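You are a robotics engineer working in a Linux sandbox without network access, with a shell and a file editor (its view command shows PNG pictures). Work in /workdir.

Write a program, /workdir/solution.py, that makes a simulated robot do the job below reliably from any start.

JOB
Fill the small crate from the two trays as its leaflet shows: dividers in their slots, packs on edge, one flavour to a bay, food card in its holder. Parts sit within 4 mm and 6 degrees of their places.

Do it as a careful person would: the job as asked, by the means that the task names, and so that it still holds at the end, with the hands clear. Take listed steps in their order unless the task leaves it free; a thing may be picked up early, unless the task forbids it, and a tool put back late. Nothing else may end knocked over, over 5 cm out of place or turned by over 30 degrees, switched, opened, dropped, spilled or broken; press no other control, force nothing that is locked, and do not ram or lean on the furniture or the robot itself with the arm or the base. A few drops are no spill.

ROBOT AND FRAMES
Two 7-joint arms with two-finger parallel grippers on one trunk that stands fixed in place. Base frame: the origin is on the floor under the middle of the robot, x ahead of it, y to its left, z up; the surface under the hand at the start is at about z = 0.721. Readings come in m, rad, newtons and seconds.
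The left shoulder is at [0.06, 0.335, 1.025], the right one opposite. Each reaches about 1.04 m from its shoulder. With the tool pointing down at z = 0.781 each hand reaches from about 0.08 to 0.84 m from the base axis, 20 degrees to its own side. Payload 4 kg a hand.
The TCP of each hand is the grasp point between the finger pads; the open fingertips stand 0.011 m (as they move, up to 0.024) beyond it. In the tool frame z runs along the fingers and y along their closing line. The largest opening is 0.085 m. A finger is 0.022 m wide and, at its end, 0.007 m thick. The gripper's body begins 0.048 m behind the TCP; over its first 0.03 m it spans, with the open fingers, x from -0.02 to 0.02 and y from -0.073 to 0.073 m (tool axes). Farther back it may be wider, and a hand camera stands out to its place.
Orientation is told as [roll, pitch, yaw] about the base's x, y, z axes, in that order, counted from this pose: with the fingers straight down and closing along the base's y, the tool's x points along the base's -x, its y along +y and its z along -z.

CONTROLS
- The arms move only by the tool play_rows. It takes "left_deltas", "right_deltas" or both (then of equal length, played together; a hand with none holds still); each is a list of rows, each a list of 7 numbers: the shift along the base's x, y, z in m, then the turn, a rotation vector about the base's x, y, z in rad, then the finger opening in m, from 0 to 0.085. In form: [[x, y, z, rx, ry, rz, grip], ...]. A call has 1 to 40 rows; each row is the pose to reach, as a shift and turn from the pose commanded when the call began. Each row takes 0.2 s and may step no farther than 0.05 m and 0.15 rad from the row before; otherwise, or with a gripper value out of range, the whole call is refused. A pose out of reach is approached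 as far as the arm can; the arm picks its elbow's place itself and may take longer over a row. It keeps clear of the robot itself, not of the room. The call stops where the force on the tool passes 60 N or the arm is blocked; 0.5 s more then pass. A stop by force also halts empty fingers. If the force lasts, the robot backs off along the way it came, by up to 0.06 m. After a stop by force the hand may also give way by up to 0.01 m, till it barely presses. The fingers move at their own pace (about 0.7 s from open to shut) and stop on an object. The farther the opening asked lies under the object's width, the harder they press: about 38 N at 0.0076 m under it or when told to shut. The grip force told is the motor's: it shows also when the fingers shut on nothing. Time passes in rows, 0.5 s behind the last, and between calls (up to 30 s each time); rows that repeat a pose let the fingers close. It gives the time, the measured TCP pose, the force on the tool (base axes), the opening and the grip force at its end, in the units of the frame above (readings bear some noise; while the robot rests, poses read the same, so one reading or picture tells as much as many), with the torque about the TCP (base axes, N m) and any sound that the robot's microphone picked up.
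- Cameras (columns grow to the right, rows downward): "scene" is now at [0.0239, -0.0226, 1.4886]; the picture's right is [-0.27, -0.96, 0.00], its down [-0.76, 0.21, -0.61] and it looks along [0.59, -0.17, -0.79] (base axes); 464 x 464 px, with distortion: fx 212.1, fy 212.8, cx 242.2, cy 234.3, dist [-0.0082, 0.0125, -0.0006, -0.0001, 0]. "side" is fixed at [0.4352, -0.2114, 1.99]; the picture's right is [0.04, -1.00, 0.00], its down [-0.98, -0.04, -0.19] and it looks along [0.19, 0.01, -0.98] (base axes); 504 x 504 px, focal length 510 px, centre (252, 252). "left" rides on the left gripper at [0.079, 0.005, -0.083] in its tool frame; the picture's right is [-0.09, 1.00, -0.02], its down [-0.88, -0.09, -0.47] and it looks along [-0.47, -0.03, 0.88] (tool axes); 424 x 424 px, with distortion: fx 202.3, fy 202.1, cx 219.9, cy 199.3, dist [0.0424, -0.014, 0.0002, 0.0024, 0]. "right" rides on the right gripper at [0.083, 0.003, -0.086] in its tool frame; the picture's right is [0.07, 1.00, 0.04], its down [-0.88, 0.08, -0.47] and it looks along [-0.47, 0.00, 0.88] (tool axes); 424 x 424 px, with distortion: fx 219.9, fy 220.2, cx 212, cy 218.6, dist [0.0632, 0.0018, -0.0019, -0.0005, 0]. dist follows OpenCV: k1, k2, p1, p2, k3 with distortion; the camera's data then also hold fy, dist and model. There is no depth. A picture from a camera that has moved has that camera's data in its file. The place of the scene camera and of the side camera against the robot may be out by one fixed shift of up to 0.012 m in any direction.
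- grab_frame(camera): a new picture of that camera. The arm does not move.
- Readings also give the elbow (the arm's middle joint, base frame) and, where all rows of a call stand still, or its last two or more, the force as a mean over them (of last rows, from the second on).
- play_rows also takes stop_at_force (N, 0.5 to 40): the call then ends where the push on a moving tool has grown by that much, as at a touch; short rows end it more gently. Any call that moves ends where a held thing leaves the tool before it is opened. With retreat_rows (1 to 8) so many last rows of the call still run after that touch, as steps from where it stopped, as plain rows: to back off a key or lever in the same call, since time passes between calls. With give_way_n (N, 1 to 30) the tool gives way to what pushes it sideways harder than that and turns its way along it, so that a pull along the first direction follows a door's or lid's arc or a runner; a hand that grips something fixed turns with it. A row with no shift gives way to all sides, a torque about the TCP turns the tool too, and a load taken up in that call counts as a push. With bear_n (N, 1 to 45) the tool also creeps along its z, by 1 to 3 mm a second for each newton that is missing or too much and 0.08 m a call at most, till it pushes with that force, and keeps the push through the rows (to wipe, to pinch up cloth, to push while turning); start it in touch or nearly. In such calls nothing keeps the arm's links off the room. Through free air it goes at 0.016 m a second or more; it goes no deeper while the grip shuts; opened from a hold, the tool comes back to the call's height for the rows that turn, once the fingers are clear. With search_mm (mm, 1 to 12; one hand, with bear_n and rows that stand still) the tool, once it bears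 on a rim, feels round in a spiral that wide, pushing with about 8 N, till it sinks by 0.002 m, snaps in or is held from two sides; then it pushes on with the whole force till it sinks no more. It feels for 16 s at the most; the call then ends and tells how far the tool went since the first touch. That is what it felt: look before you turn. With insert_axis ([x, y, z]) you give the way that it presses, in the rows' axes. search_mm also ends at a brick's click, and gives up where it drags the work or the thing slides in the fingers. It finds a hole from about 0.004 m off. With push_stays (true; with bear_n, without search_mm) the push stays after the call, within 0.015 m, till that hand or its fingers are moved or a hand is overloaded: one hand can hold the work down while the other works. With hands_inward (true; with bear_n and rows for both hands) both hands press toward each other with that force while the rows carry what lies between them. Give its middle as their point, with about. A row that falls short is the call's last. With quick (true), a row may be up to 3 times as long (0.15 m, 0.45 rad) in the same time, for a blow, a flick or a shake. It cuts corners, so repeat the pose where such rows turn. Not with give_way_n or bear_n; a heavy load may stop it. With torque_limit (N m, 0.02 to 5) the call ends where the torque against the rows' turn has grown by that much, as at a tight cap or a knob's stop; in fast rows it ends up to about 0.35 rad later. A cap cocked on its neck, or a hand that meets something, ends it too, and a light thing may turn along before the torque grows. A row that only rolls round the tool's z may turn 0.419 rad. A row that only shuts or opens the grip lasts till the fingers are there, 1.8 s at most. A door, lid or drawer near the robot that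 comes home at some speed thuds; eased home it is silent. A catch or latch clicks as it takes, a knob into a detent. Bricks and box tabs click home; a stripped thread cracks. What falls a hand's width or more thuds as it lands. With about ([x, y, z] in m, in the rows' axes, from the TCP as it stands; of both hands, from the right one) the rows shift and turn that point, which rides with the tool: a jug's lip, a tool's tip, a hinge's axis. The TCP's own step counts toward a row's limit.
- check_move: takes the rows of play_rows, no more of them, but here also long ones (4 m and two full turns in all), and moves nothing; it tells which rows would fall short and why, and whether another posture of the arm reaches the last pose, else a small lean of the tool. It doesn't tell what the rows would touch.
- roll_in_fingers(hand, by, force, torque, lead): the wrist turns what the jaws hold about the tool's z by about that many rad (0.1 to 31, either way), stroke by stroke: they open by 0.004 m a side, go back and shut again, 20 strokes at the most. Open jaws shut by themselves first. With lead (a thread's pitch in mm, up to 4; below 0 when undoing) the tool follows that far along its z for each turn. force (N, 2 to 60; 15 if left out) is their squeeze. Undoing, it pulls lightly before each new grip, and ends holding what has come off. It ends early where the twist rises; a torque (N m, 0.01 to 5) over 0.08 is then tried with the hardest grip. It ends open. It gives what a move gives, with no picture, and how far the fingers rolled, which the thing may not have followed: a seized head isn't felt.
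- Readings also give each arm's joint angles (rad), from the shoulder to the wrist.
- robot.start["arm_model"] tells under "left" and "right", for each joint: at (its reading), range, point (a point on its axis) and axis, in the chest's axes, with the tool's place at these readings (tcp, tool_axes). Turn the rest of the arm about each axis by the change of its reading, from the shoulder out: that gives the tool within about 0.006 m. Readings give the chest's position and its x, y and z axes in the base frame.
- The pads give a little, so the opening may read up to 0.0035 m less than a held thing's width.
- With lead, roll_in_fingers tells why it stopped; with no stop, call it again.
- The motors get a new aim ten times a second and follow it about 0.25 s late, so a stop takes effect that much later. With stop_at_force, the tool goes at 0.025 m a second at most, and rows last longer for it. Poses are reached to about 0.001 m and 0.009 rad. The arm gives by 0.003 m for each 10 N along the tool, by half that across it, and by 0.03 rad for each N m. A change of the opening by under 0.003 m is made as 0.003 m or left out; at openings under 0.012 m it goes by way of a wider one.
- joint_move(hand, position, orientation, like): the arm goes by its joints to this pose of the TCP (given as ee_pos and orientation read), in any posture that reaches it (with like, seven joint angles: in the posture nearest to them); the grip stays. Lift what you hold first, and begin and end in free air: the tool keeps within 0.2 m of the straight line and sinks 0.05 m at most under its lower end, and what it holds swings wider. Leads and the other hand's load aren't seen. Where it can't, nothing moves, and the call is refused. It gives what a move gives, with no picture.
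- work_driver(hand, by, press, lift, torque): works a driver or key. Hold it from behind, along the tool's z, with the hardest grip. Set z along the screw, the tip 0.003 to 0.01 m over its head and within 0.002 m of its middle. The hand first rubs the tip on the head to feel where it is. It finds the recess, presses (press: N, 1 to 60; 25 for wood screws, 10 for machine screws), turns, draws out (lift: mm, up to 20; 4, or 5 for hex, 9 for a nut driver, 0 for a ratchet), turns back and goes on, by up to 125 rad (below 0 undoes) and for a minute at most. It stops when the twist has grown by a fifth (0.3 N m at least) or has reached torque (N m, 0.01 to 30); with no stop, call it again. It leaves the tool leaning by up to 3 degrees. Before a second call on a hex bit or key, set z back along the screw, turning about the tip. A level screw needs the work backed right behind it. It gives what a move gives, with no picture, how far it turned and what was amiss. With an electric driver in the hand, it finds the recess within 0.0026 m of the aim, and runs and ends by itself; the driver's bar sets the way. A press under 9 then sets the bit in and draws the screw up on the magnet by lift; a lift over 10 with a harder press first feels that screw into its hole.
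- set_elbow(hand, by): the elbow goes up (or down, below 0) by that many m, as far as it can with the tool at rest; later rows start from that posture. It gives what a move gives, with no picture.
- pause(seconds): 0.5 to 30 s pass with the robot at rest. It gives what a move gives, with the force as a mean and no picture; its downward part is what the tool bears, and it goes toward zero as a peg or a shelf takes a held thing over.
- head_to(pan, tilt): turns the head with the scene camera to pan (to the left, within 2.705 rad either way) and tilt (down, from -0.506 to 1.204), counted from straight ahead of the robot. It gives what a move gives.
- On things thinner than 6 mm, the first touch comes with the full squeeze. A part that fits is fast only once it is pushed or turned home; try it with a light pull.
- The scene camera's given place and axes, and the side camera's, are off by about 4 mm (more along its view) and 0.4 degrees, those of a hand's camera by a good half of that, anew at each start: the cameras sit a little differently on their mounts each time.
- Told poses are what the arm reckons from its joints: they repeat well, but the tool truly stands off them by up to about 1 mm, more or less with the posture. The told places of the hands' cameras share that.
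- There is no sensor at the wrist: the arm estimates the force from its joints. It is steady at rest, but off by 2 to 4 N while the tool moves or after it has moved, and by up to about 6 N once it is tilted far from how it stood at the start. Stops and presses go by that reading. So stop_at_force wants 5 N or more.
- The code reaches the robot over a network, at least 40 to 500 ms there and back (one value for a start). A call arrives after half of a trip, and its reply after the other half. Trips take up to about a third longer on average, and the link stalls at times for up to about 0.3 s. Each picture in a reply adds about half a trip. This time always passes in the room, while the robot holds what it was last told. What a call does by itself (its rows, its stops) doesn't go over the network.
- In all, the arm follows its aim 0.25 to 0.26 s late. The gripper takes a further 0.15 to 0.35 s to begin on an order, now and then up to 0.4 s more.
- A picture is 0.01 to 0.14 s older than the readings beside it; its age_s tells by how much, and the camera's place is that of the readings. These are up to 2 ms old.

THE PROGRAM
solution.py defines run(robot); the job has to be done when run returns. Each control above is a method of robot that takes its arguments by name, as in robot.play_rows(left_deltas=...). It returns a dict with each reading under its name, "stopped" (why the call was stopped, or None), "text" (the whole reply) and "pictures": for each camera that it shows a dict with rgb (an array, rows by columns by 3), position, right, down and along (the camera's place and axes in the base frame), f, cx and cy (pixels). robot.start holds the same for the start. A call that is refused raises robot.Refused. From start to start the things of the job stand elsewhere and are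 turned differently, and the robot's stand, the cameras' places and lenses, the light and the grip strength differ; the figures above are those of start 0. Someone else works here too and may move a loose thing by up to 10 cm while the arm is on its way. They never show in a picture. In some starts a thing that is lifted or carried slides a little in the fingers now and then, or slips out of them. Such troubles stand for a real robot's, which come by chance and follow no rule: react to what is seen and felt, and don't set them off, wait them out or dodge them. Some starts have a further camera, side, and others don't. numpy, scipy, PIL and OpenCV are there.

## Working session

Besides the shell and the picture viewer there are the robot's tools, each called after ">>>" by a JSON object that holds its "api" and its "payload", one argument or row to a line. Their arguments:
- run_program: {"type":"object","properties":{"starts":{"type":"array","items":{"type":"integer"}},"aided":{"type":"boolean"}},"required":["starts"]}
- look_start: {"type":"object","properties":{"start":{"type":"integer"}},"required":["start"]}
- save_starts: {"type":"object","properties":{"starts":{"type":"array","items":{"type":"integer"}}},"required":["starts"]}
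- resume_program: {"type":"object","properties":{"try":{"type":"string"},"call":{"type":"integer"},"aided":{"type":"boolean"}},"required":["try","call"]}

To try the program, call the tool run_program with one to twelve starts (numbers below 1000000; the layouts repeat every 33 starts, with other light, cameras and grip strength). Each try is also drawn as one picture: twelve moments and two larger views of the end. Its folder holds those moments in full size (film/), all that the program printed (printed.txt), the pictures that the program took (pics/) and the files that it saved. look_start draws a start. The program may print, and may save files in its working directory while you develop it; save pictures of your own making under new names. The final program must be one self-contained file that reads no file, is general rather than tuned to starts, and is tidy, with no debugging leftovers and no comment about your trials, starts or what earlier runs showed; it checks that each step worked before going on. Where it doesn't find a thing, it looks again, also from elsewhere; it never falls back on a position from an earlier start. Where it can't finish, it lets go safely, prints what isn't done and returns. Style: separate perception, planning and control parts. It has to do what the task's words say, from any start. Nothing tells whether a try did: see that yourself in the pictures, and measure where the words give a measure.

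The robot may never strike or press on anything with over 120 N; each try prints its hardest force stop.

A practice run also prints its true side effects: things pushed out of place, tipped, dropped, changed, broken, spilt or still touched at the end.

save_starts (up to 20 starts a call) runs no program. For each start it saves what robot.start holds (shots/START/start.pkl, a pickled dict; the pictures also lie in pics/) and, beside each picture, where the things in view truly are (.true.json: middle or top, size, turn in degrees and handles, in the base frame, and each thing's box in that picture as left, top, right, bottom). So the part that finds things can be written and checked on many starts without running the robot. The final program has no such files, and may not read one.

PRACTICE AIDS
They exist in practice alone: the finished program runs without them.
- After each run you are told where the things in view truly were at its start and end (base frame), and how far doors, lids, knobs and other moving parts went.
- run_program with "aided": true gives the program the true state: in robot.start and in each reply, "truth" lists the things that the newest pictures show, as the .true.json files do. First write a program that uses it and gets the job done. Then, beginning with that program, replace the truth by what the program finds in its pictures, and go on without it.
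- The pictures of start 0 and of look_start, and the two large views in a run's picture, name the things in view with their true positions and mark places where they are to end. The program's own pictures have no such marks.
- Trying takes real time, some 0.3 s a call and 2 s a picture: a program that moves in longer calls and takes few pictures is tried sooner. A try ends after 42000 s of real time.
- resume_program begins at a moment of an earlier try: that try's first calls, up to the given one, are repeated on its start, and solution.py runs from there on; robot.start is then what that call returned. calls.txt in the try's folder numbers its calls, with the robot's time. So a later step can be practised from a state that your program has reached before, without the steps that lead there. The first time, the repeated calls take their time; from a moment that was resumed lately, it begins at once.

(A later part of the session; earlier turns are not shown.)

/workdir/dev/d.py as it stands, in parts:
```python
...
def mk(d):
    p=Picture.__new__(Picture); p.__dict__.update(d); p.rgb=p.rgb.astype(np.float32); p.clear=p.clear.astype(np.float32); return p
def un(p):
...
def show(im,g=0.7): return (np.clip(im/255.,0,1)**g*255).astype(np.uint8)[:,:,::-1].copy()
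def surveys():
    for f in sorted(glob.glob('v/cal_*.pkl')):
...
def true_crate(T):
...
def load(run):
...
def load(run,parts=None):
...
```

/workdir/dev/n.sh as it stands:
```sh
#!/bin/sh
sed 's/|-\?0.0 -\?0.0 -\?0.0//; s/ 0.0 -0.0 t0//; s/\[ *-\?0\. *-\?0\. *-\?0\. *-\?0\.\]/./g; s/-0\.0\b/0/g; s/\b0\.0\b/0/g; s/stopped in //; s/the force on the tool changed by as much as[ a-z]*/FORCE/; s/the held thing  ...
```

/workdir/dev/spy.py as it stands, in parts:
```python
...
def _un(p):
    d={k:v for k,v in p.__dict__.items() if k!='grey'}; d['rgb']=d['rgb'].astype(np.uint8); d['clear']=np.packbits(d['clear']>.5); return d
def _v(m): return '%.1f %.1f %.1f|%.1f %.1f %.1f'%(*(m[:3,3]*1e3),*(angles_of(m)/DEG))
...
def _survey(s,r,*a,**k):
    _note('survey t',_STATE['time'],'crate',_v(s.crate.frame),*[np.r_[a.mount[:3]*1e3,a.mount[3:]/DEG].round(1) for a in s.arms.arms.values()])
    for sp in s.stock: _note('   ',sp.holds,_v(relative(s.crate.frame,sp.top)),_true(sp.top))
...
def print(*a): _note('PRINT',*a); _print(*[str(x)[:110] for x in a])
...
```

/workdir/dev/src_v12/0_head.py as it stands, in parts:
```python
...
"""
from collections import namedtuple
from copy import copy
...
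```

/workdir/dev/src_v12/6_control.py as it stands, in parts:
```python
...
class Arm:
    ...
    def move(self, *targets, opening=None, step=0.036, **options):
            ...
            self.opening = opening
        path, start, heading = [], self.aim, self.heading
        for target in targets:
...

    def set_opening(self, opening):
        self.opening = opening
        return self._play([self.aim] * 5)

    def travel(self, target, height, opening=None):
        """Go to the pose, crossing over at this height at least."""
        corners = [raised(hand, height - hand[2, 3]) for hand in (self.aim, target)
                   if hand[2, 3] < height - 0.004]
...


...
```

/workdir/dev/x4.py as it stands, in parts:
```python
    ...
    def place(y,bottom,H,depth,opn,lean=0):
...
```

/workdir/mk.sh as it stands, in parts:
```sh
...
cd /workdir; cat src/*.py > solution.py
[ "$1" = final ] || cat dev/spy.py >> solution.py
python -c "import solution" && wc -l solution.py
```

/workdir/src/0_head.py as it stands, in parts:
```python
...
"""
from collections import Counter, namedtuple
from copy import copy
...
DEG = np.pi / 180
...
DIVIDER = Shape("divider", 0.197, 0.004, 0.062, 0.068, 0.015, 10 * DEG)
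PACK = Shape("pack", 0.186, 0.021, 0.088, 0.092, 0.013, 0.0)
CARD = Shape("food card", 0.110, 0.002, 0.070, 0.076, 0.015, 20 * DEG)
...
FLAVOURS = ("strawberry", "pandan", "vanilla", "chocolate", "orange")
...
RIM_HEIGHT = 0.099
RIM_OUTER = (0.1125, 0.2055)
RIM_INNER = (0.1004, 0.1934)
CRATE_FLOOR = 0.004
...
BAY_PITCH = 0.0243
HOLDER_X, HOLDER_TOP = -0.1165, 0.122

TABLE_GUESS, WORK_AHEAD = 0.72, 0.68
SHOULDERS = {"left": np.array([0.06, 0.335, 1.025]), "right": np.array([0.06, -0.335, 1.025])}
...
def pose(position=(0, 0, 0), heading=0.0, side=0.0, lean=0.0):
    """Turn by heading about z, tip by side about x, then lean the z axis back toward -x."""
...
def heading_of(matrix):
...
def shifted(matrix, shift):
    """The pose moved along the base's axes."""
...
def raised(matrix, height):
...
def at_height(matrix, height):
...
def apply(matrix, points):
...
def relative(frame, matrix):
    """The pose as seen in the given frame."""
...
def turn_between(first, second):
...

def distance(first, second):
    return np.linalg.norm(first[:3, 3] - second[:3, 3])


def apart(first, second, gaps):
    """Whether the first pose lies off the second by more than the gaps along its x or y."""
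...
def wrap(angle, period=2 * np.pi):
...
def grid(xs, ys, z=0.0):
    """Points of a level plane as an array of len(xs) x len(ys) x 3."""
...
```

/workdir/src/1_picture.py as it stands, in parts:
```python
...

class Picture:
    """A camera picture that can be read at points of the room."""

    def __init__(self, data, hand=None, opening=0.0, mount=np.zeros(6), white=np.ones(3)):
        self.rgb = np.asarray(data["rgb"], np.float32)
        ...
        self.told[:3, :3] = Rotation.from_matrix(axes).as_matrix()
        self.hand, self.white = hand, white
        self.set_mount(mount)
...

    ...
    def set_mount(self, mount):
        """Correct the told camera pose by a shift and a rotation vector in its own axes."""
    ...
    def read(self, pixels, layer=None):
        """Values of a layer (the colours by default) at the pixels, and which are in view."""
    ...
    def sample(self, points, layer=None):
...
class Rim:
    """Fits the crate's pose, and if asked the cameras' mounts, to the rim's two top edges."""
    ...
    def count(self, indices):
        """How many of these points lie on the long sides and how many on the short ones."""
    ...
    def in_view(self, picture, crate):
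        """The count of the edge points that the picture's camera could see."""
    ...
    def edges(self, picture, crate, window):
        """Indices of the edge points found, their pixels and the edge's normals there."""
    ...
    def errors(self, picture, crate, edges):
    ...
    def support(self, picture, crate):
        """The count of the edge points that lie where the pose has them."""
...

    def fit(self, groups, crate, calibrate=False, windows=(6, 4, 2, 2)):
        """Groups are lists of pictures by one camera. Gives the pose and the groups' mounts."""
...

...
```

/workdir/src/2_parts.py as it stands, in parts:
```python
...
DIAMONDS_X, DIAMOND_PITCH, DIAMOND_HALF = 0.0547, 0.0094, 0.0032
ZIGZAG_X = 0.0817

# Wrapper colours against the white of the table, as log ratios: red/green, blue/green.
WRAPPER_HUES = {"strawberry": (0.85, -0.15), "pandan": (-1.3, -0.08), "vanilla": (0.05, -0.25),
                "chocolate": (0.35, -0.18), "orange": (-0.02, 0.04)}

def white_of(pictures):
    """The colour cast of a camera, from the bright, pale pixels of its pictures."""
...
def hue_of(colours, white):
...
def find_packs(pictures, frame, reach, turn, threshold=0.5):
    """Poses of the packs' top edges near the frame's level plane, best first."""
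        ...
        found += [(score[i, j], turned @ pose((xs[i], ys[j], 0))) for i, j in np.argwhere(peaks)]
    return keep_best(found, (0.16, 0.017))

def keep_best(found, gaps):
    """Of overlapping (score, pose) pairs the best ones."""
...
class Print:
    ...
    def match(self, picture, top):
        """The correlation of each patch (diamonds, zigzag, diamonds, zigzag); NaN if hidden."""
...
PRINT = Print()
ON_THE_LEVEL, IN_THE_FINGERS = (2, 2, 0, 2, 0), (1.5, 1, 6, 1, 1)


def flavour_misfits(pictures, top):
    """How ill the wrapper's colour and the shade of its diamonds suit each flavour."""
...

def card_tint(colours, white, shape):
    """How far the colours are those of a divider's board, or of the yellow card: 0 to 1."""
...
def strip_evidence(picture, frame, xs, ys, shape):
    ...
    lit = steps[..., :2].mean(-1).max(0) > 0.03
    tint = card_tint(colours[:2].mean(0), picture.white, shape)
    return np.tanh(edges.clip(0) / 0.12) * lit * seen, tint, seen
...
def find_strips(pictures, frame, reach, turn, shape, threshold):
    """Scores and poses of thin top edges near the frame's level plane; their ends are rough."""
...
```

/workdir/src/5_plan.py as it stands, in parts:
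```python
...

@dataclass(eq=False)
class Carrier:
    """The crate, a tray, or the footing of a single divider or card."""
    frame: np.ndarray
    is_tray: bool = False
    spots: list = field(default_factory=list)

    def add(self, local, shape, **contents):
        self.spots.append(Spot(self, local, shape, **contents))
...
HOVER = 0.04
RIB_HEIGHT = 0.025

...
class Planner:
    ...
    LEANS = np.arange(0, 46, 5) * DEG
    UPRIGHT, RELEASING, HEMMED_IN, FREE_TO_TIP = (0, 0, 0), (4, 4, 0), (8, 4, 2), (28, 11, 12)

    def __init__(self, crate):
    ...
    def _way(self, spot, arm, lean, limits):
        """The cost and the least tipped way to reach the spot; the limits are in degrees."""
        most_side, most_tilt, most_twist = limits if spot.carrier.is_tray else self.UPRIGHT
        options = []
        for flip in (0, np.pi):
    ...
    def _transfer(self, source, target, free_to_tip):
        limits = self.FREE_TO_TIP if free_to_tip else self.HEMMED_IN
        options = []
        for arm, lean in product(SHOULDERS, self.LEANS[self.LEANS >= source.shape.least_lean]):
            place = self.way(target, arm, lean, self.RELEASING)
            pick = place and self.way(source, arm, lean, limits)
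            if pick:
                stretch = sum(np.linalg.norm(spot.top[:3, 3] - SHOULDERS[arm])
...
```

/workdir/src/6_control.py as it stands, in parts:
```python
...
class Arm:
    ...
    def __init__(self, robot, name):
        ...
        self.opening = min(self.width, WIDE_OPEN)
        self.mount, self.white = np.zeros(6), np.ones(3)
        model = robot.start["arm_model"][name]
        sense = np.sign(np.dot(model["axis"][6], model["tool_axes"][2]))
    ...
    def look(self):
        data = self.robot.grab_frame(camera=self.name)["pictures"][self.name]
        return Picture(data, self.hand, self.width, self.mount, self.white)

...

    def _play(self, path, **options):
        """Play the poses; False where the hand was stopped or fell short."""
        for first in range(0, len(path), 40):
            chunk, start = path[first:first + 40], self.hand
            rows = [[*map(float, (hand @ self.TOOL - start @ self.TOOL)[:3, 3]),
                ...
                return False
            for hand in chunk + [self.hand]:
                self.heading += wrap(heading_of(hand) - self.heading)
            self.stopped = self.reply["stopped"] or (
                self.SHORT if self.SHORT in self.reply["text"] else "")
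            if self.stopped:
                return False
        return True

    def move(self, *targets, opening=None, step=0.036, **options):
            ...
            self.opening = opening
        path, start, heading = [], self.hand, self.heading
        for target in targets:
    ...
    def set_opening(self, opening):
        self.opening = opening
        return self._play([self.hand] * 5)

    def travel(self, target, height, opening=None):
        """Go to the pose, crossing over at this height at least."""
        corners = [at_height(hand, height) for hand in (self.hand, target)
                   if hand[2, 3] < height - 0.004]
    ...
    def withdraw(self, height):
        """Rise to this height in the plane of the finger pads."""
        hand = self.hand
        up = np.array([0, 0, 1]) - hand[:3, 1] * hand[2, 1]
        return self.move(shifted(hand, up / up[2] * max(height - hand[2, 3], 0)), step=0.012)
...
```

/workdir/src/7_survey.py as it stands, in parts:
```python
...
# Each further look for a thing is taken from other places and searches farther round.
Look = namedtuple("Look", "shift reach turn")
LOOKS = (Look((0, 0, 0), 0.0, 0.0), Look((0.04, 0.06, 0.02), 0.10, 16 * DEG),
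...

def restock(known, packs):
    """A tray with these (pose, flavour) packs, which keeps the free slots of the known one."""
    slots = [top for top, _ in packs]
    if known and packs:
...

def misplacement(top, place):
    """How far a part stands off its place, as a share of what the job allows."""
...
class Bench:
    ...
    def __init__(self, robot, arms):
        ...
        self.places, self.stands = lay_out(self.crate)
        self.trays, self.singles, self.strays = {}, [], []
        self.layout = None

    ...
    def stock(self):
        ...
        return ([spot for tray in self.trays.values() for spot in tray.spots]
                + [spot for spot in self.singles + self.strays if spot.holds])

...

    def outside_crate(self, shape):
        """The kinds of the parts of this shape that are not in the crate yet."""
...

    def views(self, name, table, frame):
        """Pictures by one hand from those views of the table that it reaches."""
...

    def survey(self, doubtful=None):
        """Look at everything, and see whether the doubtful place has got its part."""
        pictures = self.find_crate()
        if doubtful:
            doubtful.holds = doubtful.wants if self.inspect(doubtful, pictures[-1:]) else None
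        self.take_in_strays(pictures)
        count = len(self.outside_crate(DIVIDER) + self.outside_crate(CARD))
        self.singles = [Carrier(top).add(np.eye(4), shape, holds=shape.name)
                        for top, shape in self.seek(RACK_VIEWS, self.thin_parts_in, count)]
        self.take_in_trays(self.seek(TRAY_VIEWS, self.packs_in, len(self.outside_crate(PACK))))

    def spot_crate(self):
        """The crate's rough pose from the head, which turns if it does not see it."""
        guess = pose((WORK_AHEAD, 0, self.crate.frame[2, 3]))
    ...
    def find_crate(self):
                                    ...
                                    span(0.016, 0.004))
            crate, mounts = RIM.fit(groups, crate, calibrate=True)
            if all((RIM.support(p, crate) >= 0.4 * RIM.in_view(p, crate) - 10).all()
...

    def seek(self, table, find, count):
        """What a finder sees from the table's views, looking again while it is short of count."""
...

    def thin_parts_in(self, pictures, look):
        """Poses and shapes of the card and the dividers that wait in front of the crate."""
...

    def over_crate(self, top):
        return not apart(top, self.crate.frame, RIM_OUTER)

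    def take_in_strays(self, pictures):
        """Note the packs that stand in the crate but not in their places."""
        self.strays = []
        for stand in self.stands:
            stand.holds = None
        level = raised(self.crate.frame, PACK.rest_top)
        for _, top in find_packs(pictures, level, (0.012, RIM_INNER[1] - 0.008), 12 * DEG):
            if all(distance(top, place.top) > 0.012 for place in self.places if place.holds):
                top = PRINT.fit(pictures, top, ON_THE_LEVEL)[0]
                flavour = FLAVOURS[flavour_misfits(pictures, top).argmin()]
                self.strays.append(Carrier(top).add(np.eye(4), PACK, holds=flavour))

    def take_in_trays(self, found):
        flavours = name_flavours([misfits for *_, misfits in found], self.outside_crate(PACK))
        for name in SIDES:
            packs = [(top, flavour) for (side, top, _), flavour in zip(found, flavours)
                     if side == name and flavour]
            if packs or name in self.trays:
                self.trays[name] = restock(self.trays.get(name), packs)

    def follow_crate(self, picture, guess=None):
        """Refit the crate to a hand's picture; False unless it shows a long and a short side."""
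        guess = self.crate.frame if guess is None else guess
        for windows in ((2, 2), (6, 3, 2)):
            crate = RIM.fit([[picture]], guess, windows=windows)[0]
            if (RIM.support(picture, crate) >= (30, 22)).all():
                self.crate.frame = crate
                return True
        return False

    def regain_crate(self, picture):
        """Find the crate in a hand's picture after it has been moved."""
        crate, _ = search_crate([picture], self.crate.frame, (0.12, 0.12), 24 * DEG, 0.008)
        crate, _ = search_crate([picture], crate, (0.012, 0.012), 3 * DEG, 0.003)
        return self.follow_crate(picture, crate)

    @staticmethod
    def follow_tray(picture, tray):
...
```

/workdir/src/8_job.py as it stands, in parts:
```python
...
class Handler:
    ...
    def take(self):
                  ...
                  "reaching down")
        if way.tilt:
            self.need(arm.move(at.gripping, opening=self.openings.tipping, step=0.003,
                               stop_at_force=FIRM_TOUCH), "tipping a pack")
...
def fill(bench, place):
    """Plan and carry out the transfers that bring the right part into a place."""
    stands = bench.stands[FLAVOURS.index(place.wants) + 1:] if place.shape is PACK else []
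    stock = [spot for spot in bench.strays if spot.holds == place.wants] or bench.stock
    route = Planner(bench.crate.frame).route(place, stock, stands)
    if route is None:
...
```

View /workdir/v/a.png

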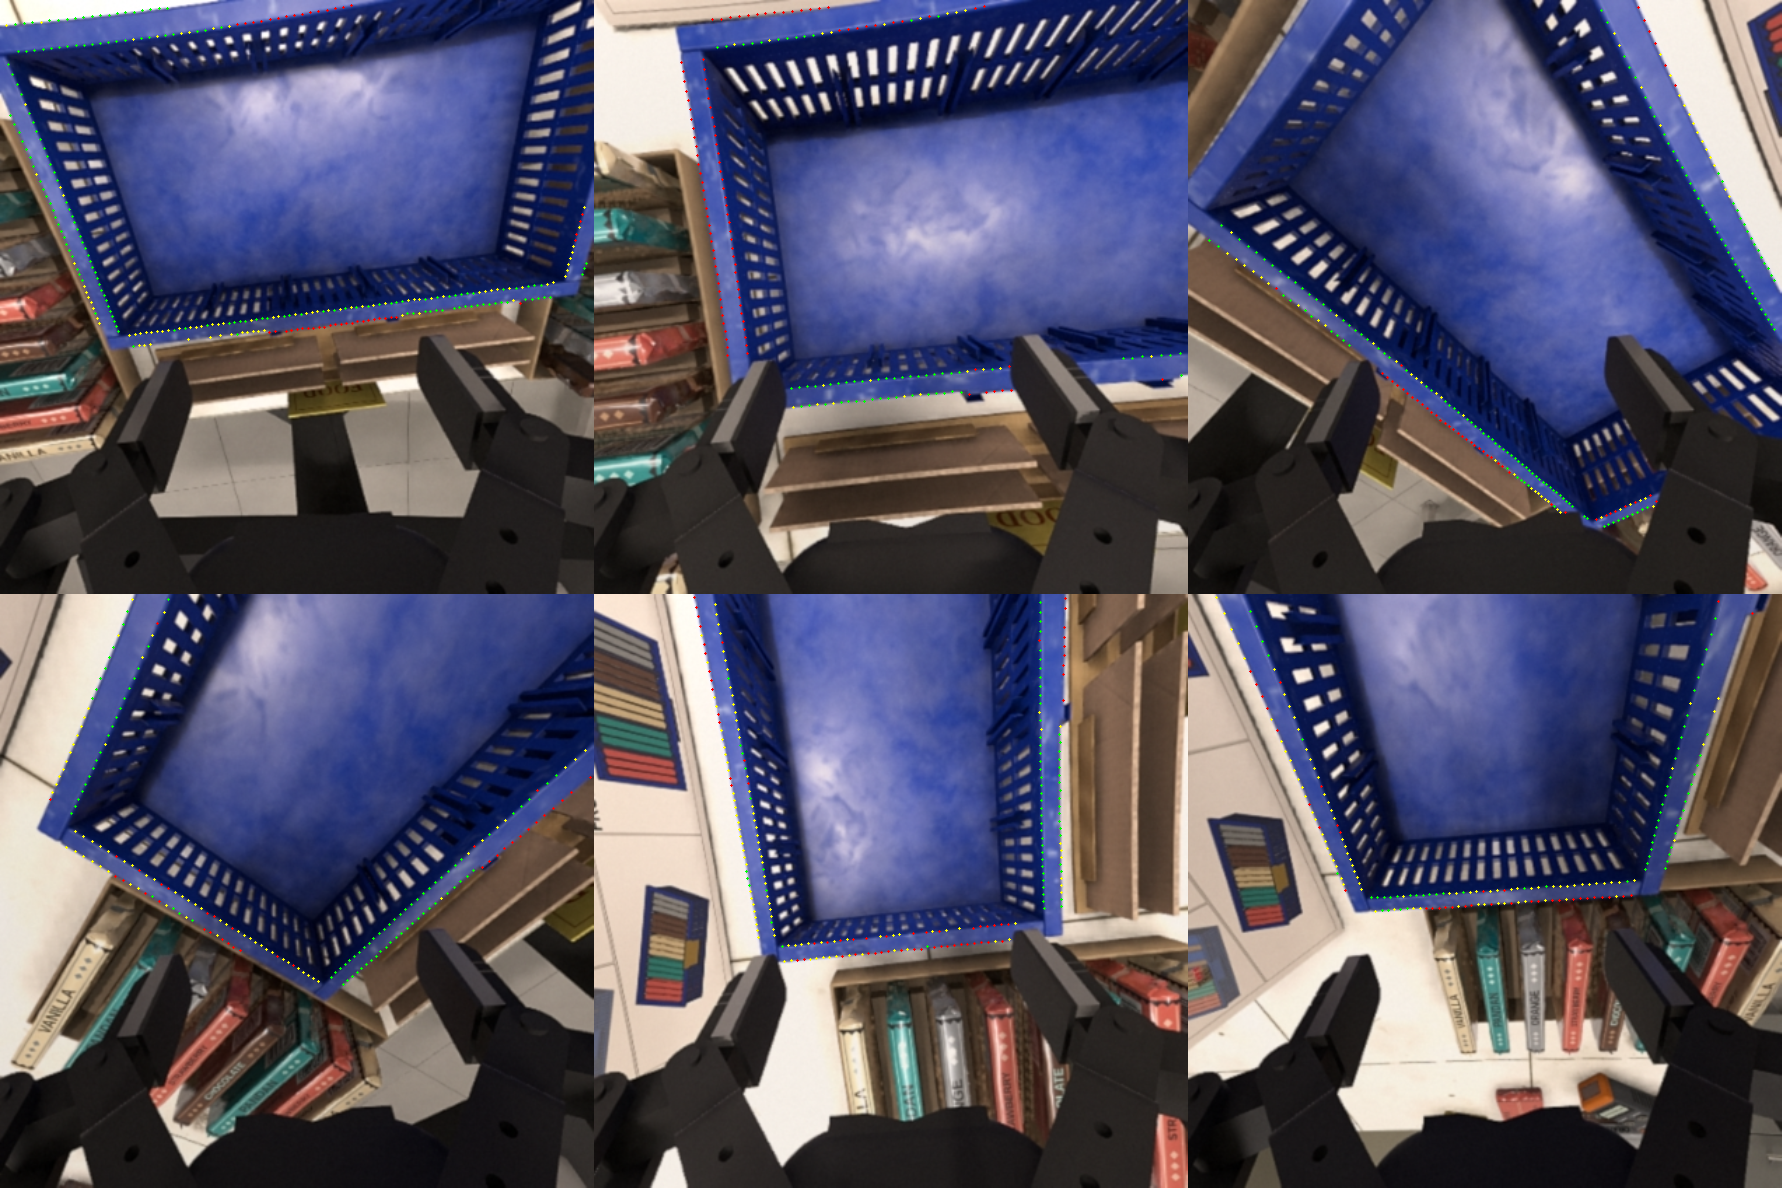

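```bash
cd /workdir; python - <<'EOF'
f='src/1_picture.py'
s=open(f).read()
s=s[:s.index('    def fit(self, groups')]+'''    def _solve(self, sightings, spread, windows):
        """The unknowns, each likely within its spread, that make the rim agree with the pictures.

        sightings(unknowns) gives pairs of a picture and the crate's pose.
        """
        def residuals(values, found):
            return np.concatenate([self.errors(*pair, edges) for pair, edges
                                   in zip(sightings(values * spread), found)] + [values])

        values = np.zeros(len(spread))
        for window in windows:
            found = [self.edges(*pair, window) for pair in sightings(values * spread)]
            values = least_squares(residuals, values, args=(found,), loss="soft_l1", f_scale=0.3,
                                   xtol=1e-4, ftol=1e-5, max_nfev=25).x
        return values * spread

    def fit(self, picture, crate, windows):
        """The crate's pose at the same height, seeking its edges within the windows' pixels."""
        def moved(values):
            return crate @ pose((*values[:2], 0), values[2])

        return moved(self._solve(lambda values: [(picture, moved(values))],
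                                 (0.02, 0.02, 5 * DEG), windows))

    def calibrate(self, groups, crate):
        """The crate's pose, the mount of each group's camera, and the share of the rim that fits.

        Each arm may stand a little off its told poses, so it gets a shift of its own.
        """
        def unpack(values):
            return crate @ pose(values[:3], values[3]), values[4:].reshape(len(groups), -1)

        def sightings(values):
            fitted, arms = unpack(values)
            for group, arm in zip(groups, arms):
                for picture in group:
                    picture.set_mount(arm[:6])
                    yield picture, shifted(fitted, arm[6:])

        spread = [0.02] * 3 + [5 * DEG] + ([0.004] * 3 + [0.4 * DEG] * 3 + [ARM_S] * 3) * len(groups)
        values = self._solve(sightings, spread, (6, 4, 2, 2))
        share = np.median([self.support(*pair).sum() / max(self.in_view(*pair).sum(), 1)
                           for pair in sightings(values)])
        fitted, arms = unpack(values)
        global LAST; LAST=arms
        return fitted, arms[:, :6], share


RIM = Rim()
ARM_S = 0.0005


'''
open(f,'w').write(s)
EOF
cat > dev/t14.py <<'EOF'
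exec(open('dev/d.py').read())
for run in sys.argv[1:]:
    L=load(run,10 if run=='013_start6' else 3)
    crate=[d for d in L if d['tag']][0]['crate']
    G=[[d['p'] for d in L[:12] if d['arm']==h] for h in SIDES]
    H=[d for d in L if d['tag'] and d['tag'][0] in FLAVOURS and .019<d['width']<.0225][:40:2]
    tz=true_crate([d['truth'] for d in L if d['truth'] and any('small' in t['name'] for t in d['truth'])][0])[2,3]
    for ARM_S in (1e-6,.0001,.0003,.001):
        t0=time.time(); c,m,sh=RIM.calibrate(G,crate); t0=time.time()-t0
        for h,mm,a in zip(SIDES,m,LAST):
            out=[]
            for d in H:
                if d['arm']==h:
                    p=d['p']; p.set_mount(mm); t=p.hand@in_hand(PACK,d['tag'][1]); r,sc=PRINT.fit([p],t,IN_THE_FINGERS); r=relative(t,r)
                    if sc>.7: out.append([*r[:3,3]*1e3,apply(r,(.055,0,0))[1]*1e3,heading_of(r)/DEG])
            print(run,ARM_S,h[0],'z %.1f sh %.2f'%((c[2,3]-tz)*1e3,sh),(a[:3]*1e3).round(1),a[3:6]/DEG,(a[6:]*1e3).round(1),np.median(out,0).round(1) if out else '')
EOF
(python dev/t14.py 013_start6 013_start8 > v/o1.txt &  python dev/t14.py 013_start13 013_start26 > v/o2.txt; wait); cat v/o1.txt v/o2.txt | sed 's/  */ /g; s/013_start//'
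```

```text
6 1e-06 l z 0.2 sh 0.81 [-0.4 0.4 -6.5] [-0.14 0.22 0.25] [-0. 0. 0.] [ 1.2 1.1 -4.2 1.1 -0.1]
6 1e-06 r z 0.2 sh 0.81 [1.7 2.4 1. ] [ 0.11 -0.06 -0.24] [ 0. -0. -0.] [-0.1 -0. -1.5 -0.4 -0.4]
6 0.0001 l z 0.1 sh 0.92 [ 1.1 1.2 -6.5] [-0.09 -0.06 0.08] [-0.2 1.3 0. ] [ 0.5 0.4 -3.9 0.3 -0. ]
6 0.0001 r z 0.1 sh 0.92 [1.5 1.7 0.6] [-0.05 0.05 -0.29] [ 0.2 -0.9 -0. ] [ 0.2 -0.1 -1.1 -0.4 -0.4]
6 0.0003 l z 0.0 sh 0.92 [ 1.1 1.2 -6.5] [-0.08 -0.07 0.09] [-0.2 1.2 0.1] [ 0.5 0.3 -3.9 0.3 -0.1]
6 0.0003 r z 0.0 sh 0.92 [1.5 1.7 0.7] [-0.04 0.04 -0.28] [ 0.2 -1. -0.1] [ 0.2 -0.1 -1.1 -0.4 -0.3]
6 0.001 l z 0.1 sh 0.92 [ 1.1 1.2 -6.5] [-0.08 -0.06 0.09] [-0.2 1.1 0.1] [ 0.5 0.4 -3.8 0.3 -0.1]
6 0.001 r z 0.1 sh 0.92 [1.5 1.7 0.7] [-0.04 0.05 -0.28] [ 0.2 -1.1 -0.1] [ 0.2 -0.1 -1.1 -0.4 -0.3]
8 1e-06 l z 0.2 sh 0.89 [-1. 0.1 3.5] [ 0.07 0.16 -0.13] [-0. -0. 0.] [-0.5 0.1 -0.8 0.2 0.2]
8 1e-06 r z 0.2 sh 0.89 [0.1 1.2 3. ] [-0.16 0.24 0.03] [ 0. 0. -0.] [-0.4 0. -0.1 0.2 0.1]
8 0.0001 l z 0.1 sh 0.91 [-1.3 0.3 3.6] [ 0.1 0.24 -0.08] [-0.1 -0.5 0.2] [-0.6 0.2 -1. 0.3 0.2]
8 0.0001 r z 0.1 sh 0.91 [0.5 1.4 3.5] [-0.09 0.13 0.02] [ 0.1 0.5 -0.2] [-0.6 -0.1 -0.7 0. 0.1]
8 0.0003 l z 0.1 sh 0.90 [-1.3 0.3 3.5] [ 0.1 0.24 -0.07] [-0.1 -0.5 0.3] [-0.7 0.2 -0.8 0.3 0.3]
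8 0.0003 r z 0.1 sh 0.90 [0.5 1.4 3.6] [-0.1 0.12 0.02] [ 0.1 0.5 -0.3] [-0.5 -0.1 -0.8 0. 0.1]
8 0.001 l z 0.2 sh 0.90 [-1.3 0.4 3.4] [ 0.1 0.24 -0.07] [-0.1 -0.5 0.3] [-0.6 0.1 -1. 0.3 0.3]
8 0.001 r z 0.2 sh 0.90 [0.5 1.4 3.6] [-0.09 0.12 0.03] [ 0.1 0.5 -0.3] [-0.5 -0.1 -0.8 0. 0.1]
13 1e-06 l z 0.4 sh 0.90 [ 2.1 1.7 -1.6] [ 0.24 -0.32 0.03] [-0. -0. 0.] [-0.3 -0.1 -1.6 -0. 0.1]
13 1e-06 r z 0.4 sh 0.90 [-0.2 0.4 -1.3] [ 0.08 -0.07 0.11] [ 0. 0. -0.] [ 0.2 -0.5 -0.7 -0.8 0.1]
13 0.0001 l z 0.3 sh 0.90 [ 1.9 1.9 -1.4] [ 0.25 -0.29 0.16] [-0.3 -0.3 0.1] [-0.4 -0. -1.8 -0. 0.1]
13 0.0001 r z 0.3 sh 0.90 [ 0. 0.5 -1. ] [ 0.11 -0.16 0.21] [ 0.3 0.3 -0.1] [ 0.1 -0.5 -1.1 -1. -0.1]
13 0.0003 l z 0.3 sh 0.90 [ 1.9 1.9 -1.6] [ 0.25 -0.29 0.16] [-0.3 -0.3 0.3] [-0.4 -0. -1.6 -0. 0.1]
13 0.0003 r z 0.3 sh 0.90 [-0. 0.4 -0.8] [ 0.11 -0.16 0.22] [ 0.3 0.3 -0.3] [ 0.2 -0.5 -1.3 -1. -0.1]
13 0.001 l z 0.3 sh 0.90 [ 1.9 2. -1.7] [ 0.25 -0.28 0.16] [-0.3 -0.3 0.3] [-0.4 -0. -1.6 0. 0. ]
13 0.001 r z 0.3 sh 0.90 [-0. 0.4 -0.8] [ 0.11 -0.15 0.21] [ 0.3 0.3 -0.3] [ 0.2 -0.5 -1.3 -0.9 -0.1]
26 1e-06 l z -2.1 sh 0.90 [ 4.7 1.7 -2.2] [ 0.04 0.2 -0.33] [ 0. 0. -0.] [-0.4 0. -0.6 0.1 0.2]
26 1e-06 r z -2.1 sh 0.90 [ 1.6 -3.3 3.2] [-0.09 0.14 -0.27] [-0. -0. 0.] [-0.4 -0. -0.8 0.2 0.3]
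26 0.0001 l z -1.8 sh 0.91 [ 4.9 1.5 -2.3] [ 0.01 0.15 -0.36] [ 0.1 0.3 -0.5] [-0.3 -0.1 -0.8 0. 0.2]
26 0.0001 r z -1.8 sh 0.91 [ 1.5 -3.2 2.2] [-0.14 0.16 -0.27] [-0.1 -0.4 0.6] [-0.5 -0.1 0.3 0.2 0.3]
26 0.0003 l z -1.7 sh 0.92 [ 4.9 1.5 -2.2] [ 0.01 0.15 -0.37] [ 0.2 0.4 -0.7] [-0.3 -0.1 -0.8 -0. 0.2]
26 0.0003 r z -1.7 sh 0.92 [ 1.5 -3.1 2. ] [-0.14 0.16 -0.27] [-0.2 -0.4 0.7] [-0.6 -0.1 0.5 0.2 0.3]
26 0.001 l z -1.6 sh 0.92 [ 4.9 1.5 -2.2] [ 0.01 0.14 -0.37] [ 0.2 0.4 -0.8] [-0.3 -0.1 -0.8 0. 0.2]
26 0.001 r z -1.6 sh 0.92 [ 1.5 -3. 1.9] [-0.14 0.16 -0.27] [-0.2 -0.4 0.8] [-0.7 -0.1 0.5 0.2 0.3]
```

```bash
cd /workdir; python - <<'EOF'
def sub(f,a,b):
    s=open(f).read(); assert s.count(a)==1,(f,a,s.count(a)); open(f,'w').write(s.replace(a,b))
f='src/1_picture.py'
sub(f,"ARM_S = 0.0005\n","")
sub(f,"        global LAST; LAST=arms\n","")
sub(f,'''        spread = [0.02] * 3 + [5 * DEG] + ([0.004] * 3 + [0.4 * DEG] * 3 + [ARM_S] * 3) * len(groups)
        values = self._solve(sightings, spread, (6, 4, 2, 2))
        share = np.median([self.support(*pair).sum() / max(self.in_view(*pair).sum(), 1)
                           for pair in sightings(values)])
''','''        arm_spread = [0.004] * 3 + [0.4 * DEG] * 3 + [0.0005] * 3
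        spread = [0.02] * 3 + [5 * DEG] + arm_spread * len(groups)
        values = self._solve(sightings, spread, (6, 4, 2, 2))
        shares = [self.support(*pair).sum() / max(self.in_view(*pair).sum(), 1)
                  for pair in sightings(values)]
''')
sub(f,"arms[:, :6], share\n","arms[:, :6], np.percentile(shares, 20)\n")
EOF
cat > dev/t15.py <<'EOF'
exec(open('dev/d.py').read())
from collections import defaultdict
def feat(p,top):
    xs = np.r_[0.036:0.076:0.002]
    c,seen=p.sample(apply(top, grid(np.r_[-xs, xs], (-0.0045, 0.0045)))); c=c[seen]/p.white
    plain=c[c.min(1)<=np.percentile(c.min(1),60)]
    return np.median(hue_of(plain,1),0)
for run in sys.argv[1:]:
    L=load(run); F=defaultdict(list)
    for d in L:
        for k,t in d.get('spots',[]):
            if k in FLAVOURS:
                r,sc=PRINT.fit([d['p']],t,ON_THE_LEVEL)
                if sc>.5: F[d['arm'],k].append(feat(d['p'],r))
    for h in SIDES:
        print(run,h[0],' '.join('%s %s±%.2f'%(k[0],np.median(F[h,k],0),np.abs(F[h,k]-np.median(F[h,k],0)).max()) for k in FLAVOURS if F[h,k]))
EOF
python dev/t15.py 013_start6 013_start8 013_start13 013_start26; for s in 6 8 13 26; do grep -o 'fl [-0-9.]*' runs/013_start$s/notes.txt | sort -k2 -g | tail -3 | tr '\n' ' '; grep -c NONE runs/013_start$s/notes.txt; grep -o 'sc [-0-9.]*' runs/013_start$s/notes.txt | sort -k2 -g | head -4 | tr '\n' ' '; echo; done; grep NONE runs/013_start{8,26}/notes.txt | cut -c14-; ls v/cal_*
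```

```text
013_start6 l s [ 0.58 -0.14]±0.02 p [-0.78 -0.04]±0.01
013_start6 r s [ 0.64 -0.14]±0.01
013_start8 l s [ 0.99 -0.  ]±0.02 p [-1.16 -0.11]±0.20 v [ 0.13 -0.28]±0.01 c [ 0.49 -0.23]±0.03 o [-0.04  0.01]±0.00
013_start8 r s [0.89 0.13]±0.08 p [-1.08 -0.16]±0.28 v [ 0.11 -0.19]±0.03 c [ 0.4  -0.08]±0.10 o [-0.06  0.02]±0.05
013_start13 l s [ 0.8  -0.22]±0.05 p [-1.01  0.  ]±0.14 v [ 0.08 -0.28]±0.01 c [ 0.37 -0.28]±0.03 o [-0.05  0.02]±0.01
013_start13 r s [ 0.84 -0.24]±0.05 p [-1.08  0.02]±0.15 v [ 0.07 -0.26]±0.01 c [ 0.36 -0.24]±0.06 o [-0.06  0.03]±0.01
013_start26 l s [ 0.77 -0.25]±0.05 p [-1.05  0.03]±0.11 v [ 0.06 -0.25]±0.02 c [ 0.3  -0.22]±0.03 o [-0.07  0.04]±0.01
013_start26 r v [ 0.05 -0.25]±0.00 c [ 0.28 -0.29]±0.09 o [-0.06  0.02]±0.01
fl 0.03 fl 0.05 fl 0.06 46
sc 0.13 sc 0.19 sc 0.40 sc 0.41 
fl -0.25 fl -0.19 fl -0.16 1
sc 0.71 sc 0.73 sc 0.74 sc 0.75 
fl -0.31 fl -0.30 fl -0.29 23
sc 0.70 sc 0.72 sc 0.75 sc 0.75 
fl -0.25 fl -0.23 fl -0.23 2
sc 0.65 sc 0.68 sc 0.69 sc 0.70 
t8/notes.txt:  locate #102 pandan pack 2 NONE
t26/notes.txt:  locate #103 orange pack 3 NONE
t26/notes.txt:  locate #104 vanilla pack 1 NONE
v/cal_33.pkl
v/cal_37.pkl
v/cal_47.pkl
v/cal_50.pkl
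v/cal_59.pkl
v/cal_61.pkl
v/cal_65.pkl
```

```bash
cd /workdir; cat > dev/ed.py <<'EOF'
def sub(f,a,b):
    s=open(f).read(); assert s.count(a)==1,(f,a,s.count(a)); open(f,'w').write(s.replace(a,b))
def between(f,a,b,new):
    s=open(f).read(); i=s.index(a); j=s.index(b,i+1) if b else len(s); open(f,'w').write(s[:i]+new+s[j:])
EOF
python - <<'EOF'
exec(open('dev/ed.py').read())
f='src/1_picture.py'
sub(f,'''class Picture:''','''@dataclass
class Tone:
    """How a camera shows colours: its cast and how vivid they come out."""
    white: np.ndarray = field(default_factory=lambda: np.ones(3))
    vividness: float = 1.0


class Picture:''')
sub(f,'white=np.ones(3)):','tone=None):')
sub(f,'self.hand, self.white = hand, white','self.hand, self.tone = hand, tone')
f='src/2_parts.py'
sub(f,'''"pandan": (-1.3, -0.08), "vanilla": (0.05, -0.25),
                "chocolate": (0.35, -0.18), "orange": (-0.02, 0.04)}''','''"pandan": (-1.08, -0.04), "vanilla": (0.08, -0.26),
                "chocolate": (0.37, -0.22), "orange": (-0.05, 0.02)}
Wrapper = namedtuple("Wrapper", "hue dark_diamonds")''')
between(f,'def flavour_misfits','def card_tint','''def wrapper_of(pictures, top):
    """The colour of a pack's wrapper and the shade of its diamonds."""
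    xs = np.r_[0.036:0.076:0.002]
    points = apply(top, grid(np.r_[-xs, xs], (-0.0045, 0.0045)))
    hues = []
    for picture in pictures:
        colours, seen = picture.sample(points)
        if seen.any():
            glint = (colours / picture.tone.white).min(-1)
            plain = colours[seen & (glint <= np.percentile(glint[seen], 60))]
            hues.extend(hue_of(plain, picture.tone.white) / picture.tone.vividness)
    shade = np.nansum([PRINT.match(picture, top)[::2] for picture in pictures])
    return Wrapper(np.median(hues, 0), shade < 0)


def flavour_misfits(wrapper):
    return {flavour: np.hypot(*(wrapper.hue - hue))
            + 0.5 * (wrapper.dark_diamonds != (flavour == "vanilla"))
            for flavour, hue in WRAPPER_HUES.items()}


def looks_like(picture, top, flavour):
    misfits = flavour_misfits(wrapper_of([picture], top))
    return misfits[flavour] < min(misfits.values()) + 0.15


def name_flavours(wrappers, wanted):
    """Share the wanted flavours out among the packs seen; None for a pack that is left over."""
    misfits = [[flavour_misfits(wrapper)[flavour] for flavour in wanted] for wrapper in wrappers]
    names = [None] * len(wrappers)
    for row, column in zip(*linear_sum_assignment(np.reshape(misfits, (len(names), len(wanted))))):
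        names[row] = wanted[column]
    return names


def vividness_of(named):
    """How much more vivid than expected these (wrapper, flavour) pairs are; 1 with few of them."""
    seen = sum(wrapper.hue @ WRAPPER_HUES[flavour] for wrapper, flavour in named)
    expected = sum(np.square(WRAPPER_HUES[flavour]).sum() for _, flavour in named)
    return (seen + 0.4) / (expected + 0.4)


''')
sub(f,'picture.white, shape)','picture.tone.white, shape)')

f='src/6_control.py'
s=open(f).read()
s=s.replace("self.mount, self.white = np.zeros(6), np.ones(3)\n","self.mount, self.tone = np.zeros(6), Tone()\n        self.aim = self.hand\n")
s=s.replace("self.mount, self.white)","self.mount, self.tone)")
s=s.replace("path[first:first + 40], self.hand","path[first:first + 40], self.aim")
s=s.replace("[], self.hand, self.heading","[], self.aim, self.heading").replace("[self.hand] * 5","[self.aim] * 5")
s=s.replace("(self.hand, target)","(self.aim, target)").replace("        hand = self.hand\n","        hand = self.aim\n")
open(f,'w').write(s)
sub(f,'''            for hand in chunk + [self.hand]:
                self.heading += wrap(heading_of(hand) - self.heading)
            self.stopped = self.reply["stopped"] or (
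                self.SHORT if self.SHORT in self.reply["text"] else "")
''','''            self.stopped = self.reply["stopped"] or (
                self.SHORT if self.SHORT in self.reply["text"] else "")
            self.aim = self._aim_after_stop([start] + chunk) if self.stopped else chunk[-1]
            for hand in chunk + [self.aim]:
                self.heading += wrap(heading_of(hand) - self.heading)
''')
sub(f,'''    def _play(self''','''    def _aim_after_stop(self, path):
        """The commanded pose: on the path where the robot says so, else where the hand is."""
        hand = self.hand
        if "on the row's line" not in self.stopped:
            return hand
        return min((between(first, second, share) for first, second in zip(path, path[1:])
                    for share in np.linspace(0, 1, 21)),
                   key=lambda aim: np.hypot(distance(aim, hand),
                                            0.05 * np.linalg.norm(turn_between(aim, hand))))

    def _play(self''')
sub('src/0_head.py','''def distance(''','''def between(first, second, share):
    matrix = first + (second - first) * share
    turn = Rotation.from_rotvec(turn_between(first, second) * share)
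    matrix[:3, :3] = turn.as_matrix() @ first[:3, :3]
    return matrix


def distance(''')
sub('src/0_head.py','''-0.1165, 0.122
''','''-0.1165, 0.122
TRAY_RIB = 0.016
''')
f='src/5_plan.py'
s=open(f).read(); s=s.replace('RIB_HEIGHT = 0.025','DRAW = TRAY_RIB + 0.009').replace('RIB_HEIGHT','DRAW'); open(f,'w').write(s)
sub(f,'''    UPRIGHT, RELEASING, HEMMED_IN, FREE_TO_TIP = (0, 0, 0), (4, 4, 0), (8, 4, 2), (28, 11, 12)
''','''
    # The most side, tilt and twist, in degrees, for setting down and for taking up.
    UPRIGHT, INTO_TRAY = (0, 0, 0), (4, 4, 0)
    HEMMED_IN, FREE_TO_TIP, STANDING_FREE = (8, 4, 2), (28, 11, 12), (22, 0, 16)
''')
sub(f,'''        """The cost and the least tipped way to reach the spot; the limits are in degrees."""
        most_side, most_tilt, most_twist = limits if spot.carrier.is_tray else self.UPRIGHT
''','''        """The cost and the least tipped way to reach the spot."""
        most_side, most_tilt, most_twist = limits
''')
sub(f,'''        limits = self.FREE_TO_TIP if free_to_tip else self.HEMMED_IN
''','''        if source.carrier.is_tray:
            limits = self.FREE_TO_TIP if free_to_tip else self.HEMMED_IN
        else:
            limits = self.STANDING_FREE if source.shape is PACK else self.UPRIGHT
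''')
sub(f,'''            place = self.way(target, arm, lean, self.RELEASING)
''','''            place = self.way(target, arm, lean,
                             self.INTO_TRAY if target.carrier.is_tray else self.UPRIGHT)
''')

f='src/7_survey.py'
between(f,'Look = namedtuple','\n\ndef restock','''Look = namedtuple("Look", "shift reach turn levels")
LOOKS = (Look((0, 0, 0), 0.0, 0.0, (0, TRAY_RIB)),
         Look((0.04, 0.06, 0.02), 0.10, 16 * DEG, (0, TRAY_RIB)),
         Look((-0.05, -0.06, 0.02), 0.10, 16 * DEG, (0, TRAY_RIB, 0.008, -0.008)))
SeenPack = namedtuple("SeenPack", "top wrapper tray")
''')
sub(f,'''        self.trays, self.singles, self.strays = {}, [], []
''','''        self.trays, self.racked, self.strays = {}, [], []
''')
sub(f,'self.singles + self.strays','self.racked + self.strays')
between(f,'    def outside_crate','    def views','''    def wanted(self, shape):
        """The kinds of the parts of this shape that the crate's places still want."""
        return [place.wants for place in self.places if place.shape is shape and not place.holds]

''')
between(f,'    def survey','    def spot_crate','''    def survey(self, doubtful=None):
        """Look at everything, and see whether the doubtful place has got its part."""
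        pictures = self.find_crate()
        if doubtful:
            doubtful.holds = doubtful.wants if self.inspect(doubtful, pictures[-1:]) else None
        self.strays = [alone(top, DIVIDER, DIVIDER.name) for top in self.stray_dividers(pictures)]
        count = len(self.wanted(DIVIDER) + self.wanted(CARD)) - len(self.strays)
        self.racked = self.seek(RACK_VIEWS, self.racked_parts, count)
        packs = self.stray_packs(pictures)
        count = len(self.wanted(PACK)) - len(packs)
        self.take_in_packs(packs + self.seek(TRAY_VIEWS, self.tray_packs, count))

''')
between(f,'            crate, mounts = RIM.fit','    def seek','''            crate, mounts, share = RIM.calibrate(groups, crate)
            if share > 0.55:
                break
        else:
            raise Trouble("the hands' cameras do not show the crate's rim")
        self.crate.frame = crate
        self.layout = crate if self.layout is None else at_height(self.layout, crate[2, 3])
        self.arms.height = crate[2, 3] + RIM_HEIGHT + 0.04
        for arm, mount, group in zip(self.arms.arms.values(), mounts, groups):
            arm.mount, arm.tone.white = mount, white_of(group)
        return pictures

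''')
between(f,'    def thin_parts_in','    def follow_crate','''    def over_crate(self, top):
        return not apart(top, self.crate.frame, RIM_OUTER)

    def is_placed(self, top, shape):
        return any(distance(top, place.top) < 0.012 for place in self.places
                   if place.holds and place.shape is shape)

    def stray_dividers(self, pictures):
        """Poses of the dividers that stand in the crate but not in their slots."""
        if not self.wanted(DIVIDER):
            return []
        level = raised(self.crate.frame, CRATE_FLOOR + DIVIDER.height)
        found = find_strips(pictures, level, (0, 0.17), 24 * DEG, DIVIDER, 0.25)
        return [top for _, top in keep_best(found, (0.1, 0.035))
                if not self.is_placed(top, DIVIDER)]

    def stray_packs(self, pictures):
        """The packs that stand in the crate but not in their places."""
        level = raised(self.crate.frame, CRATE_FLOOR + PACK.height)
        tops = [PRINT.fit(pictures, top, ON_THE_LEVEL)[0]
                for _, top in find_packs(pictures, level, (0.03, RIM_INNER[1] - 0.008), 10 * DEG)
                if not self.is_placed(top, PACK)]
        return [SeenPack(top, wrapper_of(pictures, top), None) for top in tops]

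    def racked_parts(self, pictures, look):
        """The spots of the card and the dividers that wait in front of the crate."""
        spots = []
        for shape in filter(self.wanted, (CARD, DIVIDER)):
            level = self.layout @ pose((-0.195, 0, shape.rest_top), np.pi / 2)
            found = find_thin_parts(sum(pictures.values(), []), level,
                                    np.add((0.16, 0.07), look.reach), 9 * DEG + look.turn, shape)
            tops = [top for score, top in found if score > 0.27 and not self.over_crate(top)
                    and all(apart(top, spot.top, (0.1, 0.006)) for spot in spots)]
            spots += [alone(top, shape, shape.name) for top in tops[:len(self.wanted(shape))]]
        return spots

    def tray_packs(self, pictures, look):
        """The packs beside the crate; one that stands too high or low is in no tray's slot."""
        packs = []
        for name, side in SIDES.items():
            level = self.layout @ pose((-0.06, 0.36 * side, PACK.rest_top), np.pi / 2)
            found = [pair for height in look.levels for pair in find_packs(
                pictures[name], raised(level, height), np.add((0.11, 0.22), look.reach),
                16 * DEG + look.turn) if not self.over_crate(pair[1])]
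            for _, top in keep_best(found, PACK_GAPS):
                if abs((top - level)[2, 3]) > 0.001:
                    top = PRINT.fit(pictures[name], top, AT_ANY_HEIGHT)[0]
                in_slot = abs((top - level)[2, 3]) < 0.005
                if in_slot:
                    top = PRINT.fit(pictures[name], at_height(top, level[2, 3]), ON_THE_LEVEL)[0]
                packs.append(SeenPack(top, wrapper_of(pictures[name], top), in_slot and name))
        return packs

    def take_in_packs(self, packs):
        flavours = name_flavours([pack.wrapper for pack in packs], self.wanted(PACK))
        named = [(pack, flavour) for pack, flavour in zip(packs, flavours) if flavour]
        self.strays += [alone(pack.top, PACK, flavour) for pack, flavour in named if not pack.tray]
        for name, arm in self.arms.arms.items():
            own = [(pack, flavour) for pack, flavour in named if pack.tray == name]
            arm.tone.vividness *= vividness_of([(pack.wrapper, flavour) for pack, flavour in own])
            if own or name in self.trays:
                self.trays[name] = restock(self.trays.get(name),
                                           [(pack.top, flavour) for pack, flavour in own])

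''')
sub(f,'RIM.fit([[picture]], guess, windows=windows)[0]','RIM.fit(picture, guess, windows)')
sub(f,'''def misplacement''','''def alone(top, shape, kind):
    """The spot of a part that stands by itself."""
    return Carrier(top).add(np.eye(4), shape, holds=kind)


def misplacement''')
f='src/2_parts.py'
sub(f,'keep_best(found, (0.16, 0.017))','keep_best(found, PACK_GAPS)')
sub(f,'ZIGZAG_X = 0.0817\n','ZIGZAG_X = 0.0817\nPACK_GAPS = (0.16, 0.017)\n')
sub(f,'ON_THE_LEVEL, IN_THE_FINGERS = (2, 2, 0, 2, 0), (1.5','ON_THE_LEVEL, AT_ANY_HEIGHT, IN_THE_FINGERS = (2, 2, 0, 2, 0), (2, 2, 5, 2, 0), (1.5')
sub('src/0_head.py','import Counter, namedtuple','import namedtuple')
f='src/8_job.py'
sub(f,'        if way.tilt:\n','        if way.tilt or way.side != way.twist:\n')
sub(f,'''    stock = [spot for spot in bench.strays if spot.holds == place.wants] or bench.stock
''','''    stock = bench.stock
    if any(stray.holds == place.wants for stray in bench.strays):
        stock = [spot for spot in stock if spot.holds != place.wants or spot in bench.strays]
''')
sub(f,'''that bring the right part into a place."""''','''that fill a place, with a stray part if there is one."""''')
sub('dev/d.py',"p.clear=p.clear.astype(np.float32); return p","p.clear=p.clear.astype(np.float32); p.tone=Tone(*d['tone']) if 'tone' in d else Tone(d['white']); return p")
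sub('dev/spy.py',"d['clear']=np.packbits(d['clear']>.5);","d['clear']=np.packbits(d['clear']>.5); d['tone']=(p.tone.white,p.tone.vividness);")
sub('dev/spy.py',"np.r_[a.mount[:3]*1e3,a.mount[3:]/DEG].round(1)","np.r_[a.mount[:3]*1e3,a.mount[3:]/DEG,a.tone.vividness].round(1)")
EOF
./mk.sh
cat > dev/t16.py <<'EOF'
exec(open('dev/d.py').read())
class A: pass
def bench_at(L,i0):
    b=Bench(None,None); crate=L[i0]['crate'] if L[i0]['tag'] else [d for d in L if d['tag']][0]['crate']
    G=[[d['p'] for d in L[i0:i0+12] if d['arm']==h] for h in SIDES]
    c,m,sh=RIM.calibrate(G,crate); b.crate.frame=b.layout=c
    for h,g,mm in zip(SIDES,G,m):
        w=white_of(g)
        for d in L[i0:]:
            if d['arm']==h: d['p'].tone=Tone(w); d['p'].set_mount(mm)
    return b,sum(G,[]),sh
def fm(c,t): r=relative(c,t); return '(%.1f %.1f %.1f|%.1f)'%(*r[:3,3]*1e3,heading_of(r)/DEG)
if __name__=='__main__':
  for run,idx in (('013_start6',(0,52,255,381)),('013_start13',(0,93)),('013_start8',(0,)),('013_start26',(0,))):
    L=load(run,8)
    for i in idx:
        b,P,sh=bench_at(L,i); c=b.crate.frame; t0=time.time()
        F=find_strips(P,raised(c,.066),(0,.17),24*DEG,DIVIDER,.05); t1=time.time()
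        print(run,i,'sh %.2f'%sh,'%.0fs'%(t1-t0),' '.join('%.2f%s'%(s,fm(c,t)) for s,t in keep_best(F,(.1,.035))))
        F=find_packs(P,raised(c,.092),(.03,.185),10*DEG,.3)
        print('    packs %.0fs'%(time.time()-t1),' '.join('%.2f(%.0f %.0f)'%(s,*relative(c,t)[:2,3]*1e3) for s,t in F))
EOF
grep -n 'PRINT divider 3' -B3 -A2 runs/013_start6/notes.txt | dev/n.sh; python dev/t16.py
```

```text
1647 solution.py
181- crate #309 True 0.2 0.3 0 57 60
182- held #309 -1.5 0 0 w 4.0 f 21 TRUE card -1.3 -1.1 0.4|0.4 0.1 -0.4 t0
183- ! 760 left t 1828.0 row 11 (left hand): the held thing left the tool; the commanded [] [-1.8, -1.7, -2.1] tip [ -3. -38. 109.]
184:PRINT divider 3: the divider slipped out while lowering
185- crate #345 True -0.8 -0.9 0|0.2 0 0 91 55
186- locate #345 divider 3 NONE
013_start6 0 sh 0.87 25s 
    packs 1s 
013_start6 52 sh 0.87 22s 
    packs 1s 
013_start6 255 sh 0.87 23s 
    packs 1s 
013_start6 381 sh 0.85 22s 
    packs 1s 0.78(-0 182) 0.74(2 156)
013_start13 0 sh 0.89 17s 
    packs 1s 
013_start13 93 sh 0.85 17s 0.12(-0.0 -39.5 66.0|-0.0) 0.08(-0.0 -1.0 66.0|-0.0)
    packs 1s 0.80(1 156) 0.78(0 131) 0.77(-0 180) 0.75(0 101) 0.75(1 53) 0.75(1 78) 0.75(-0 -23) 0.73(0 23) 0.72(-0 -1) 0.69(0 -155) 0.66(1 -77) 0.66(1 -55) 0.66(-0 -132) 0.63(0 -102)
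013_start8 0 sh 0.87 17s 
    packs 1s 
013_start26 0 sh 0.86 18s 
    packs 1s 
```

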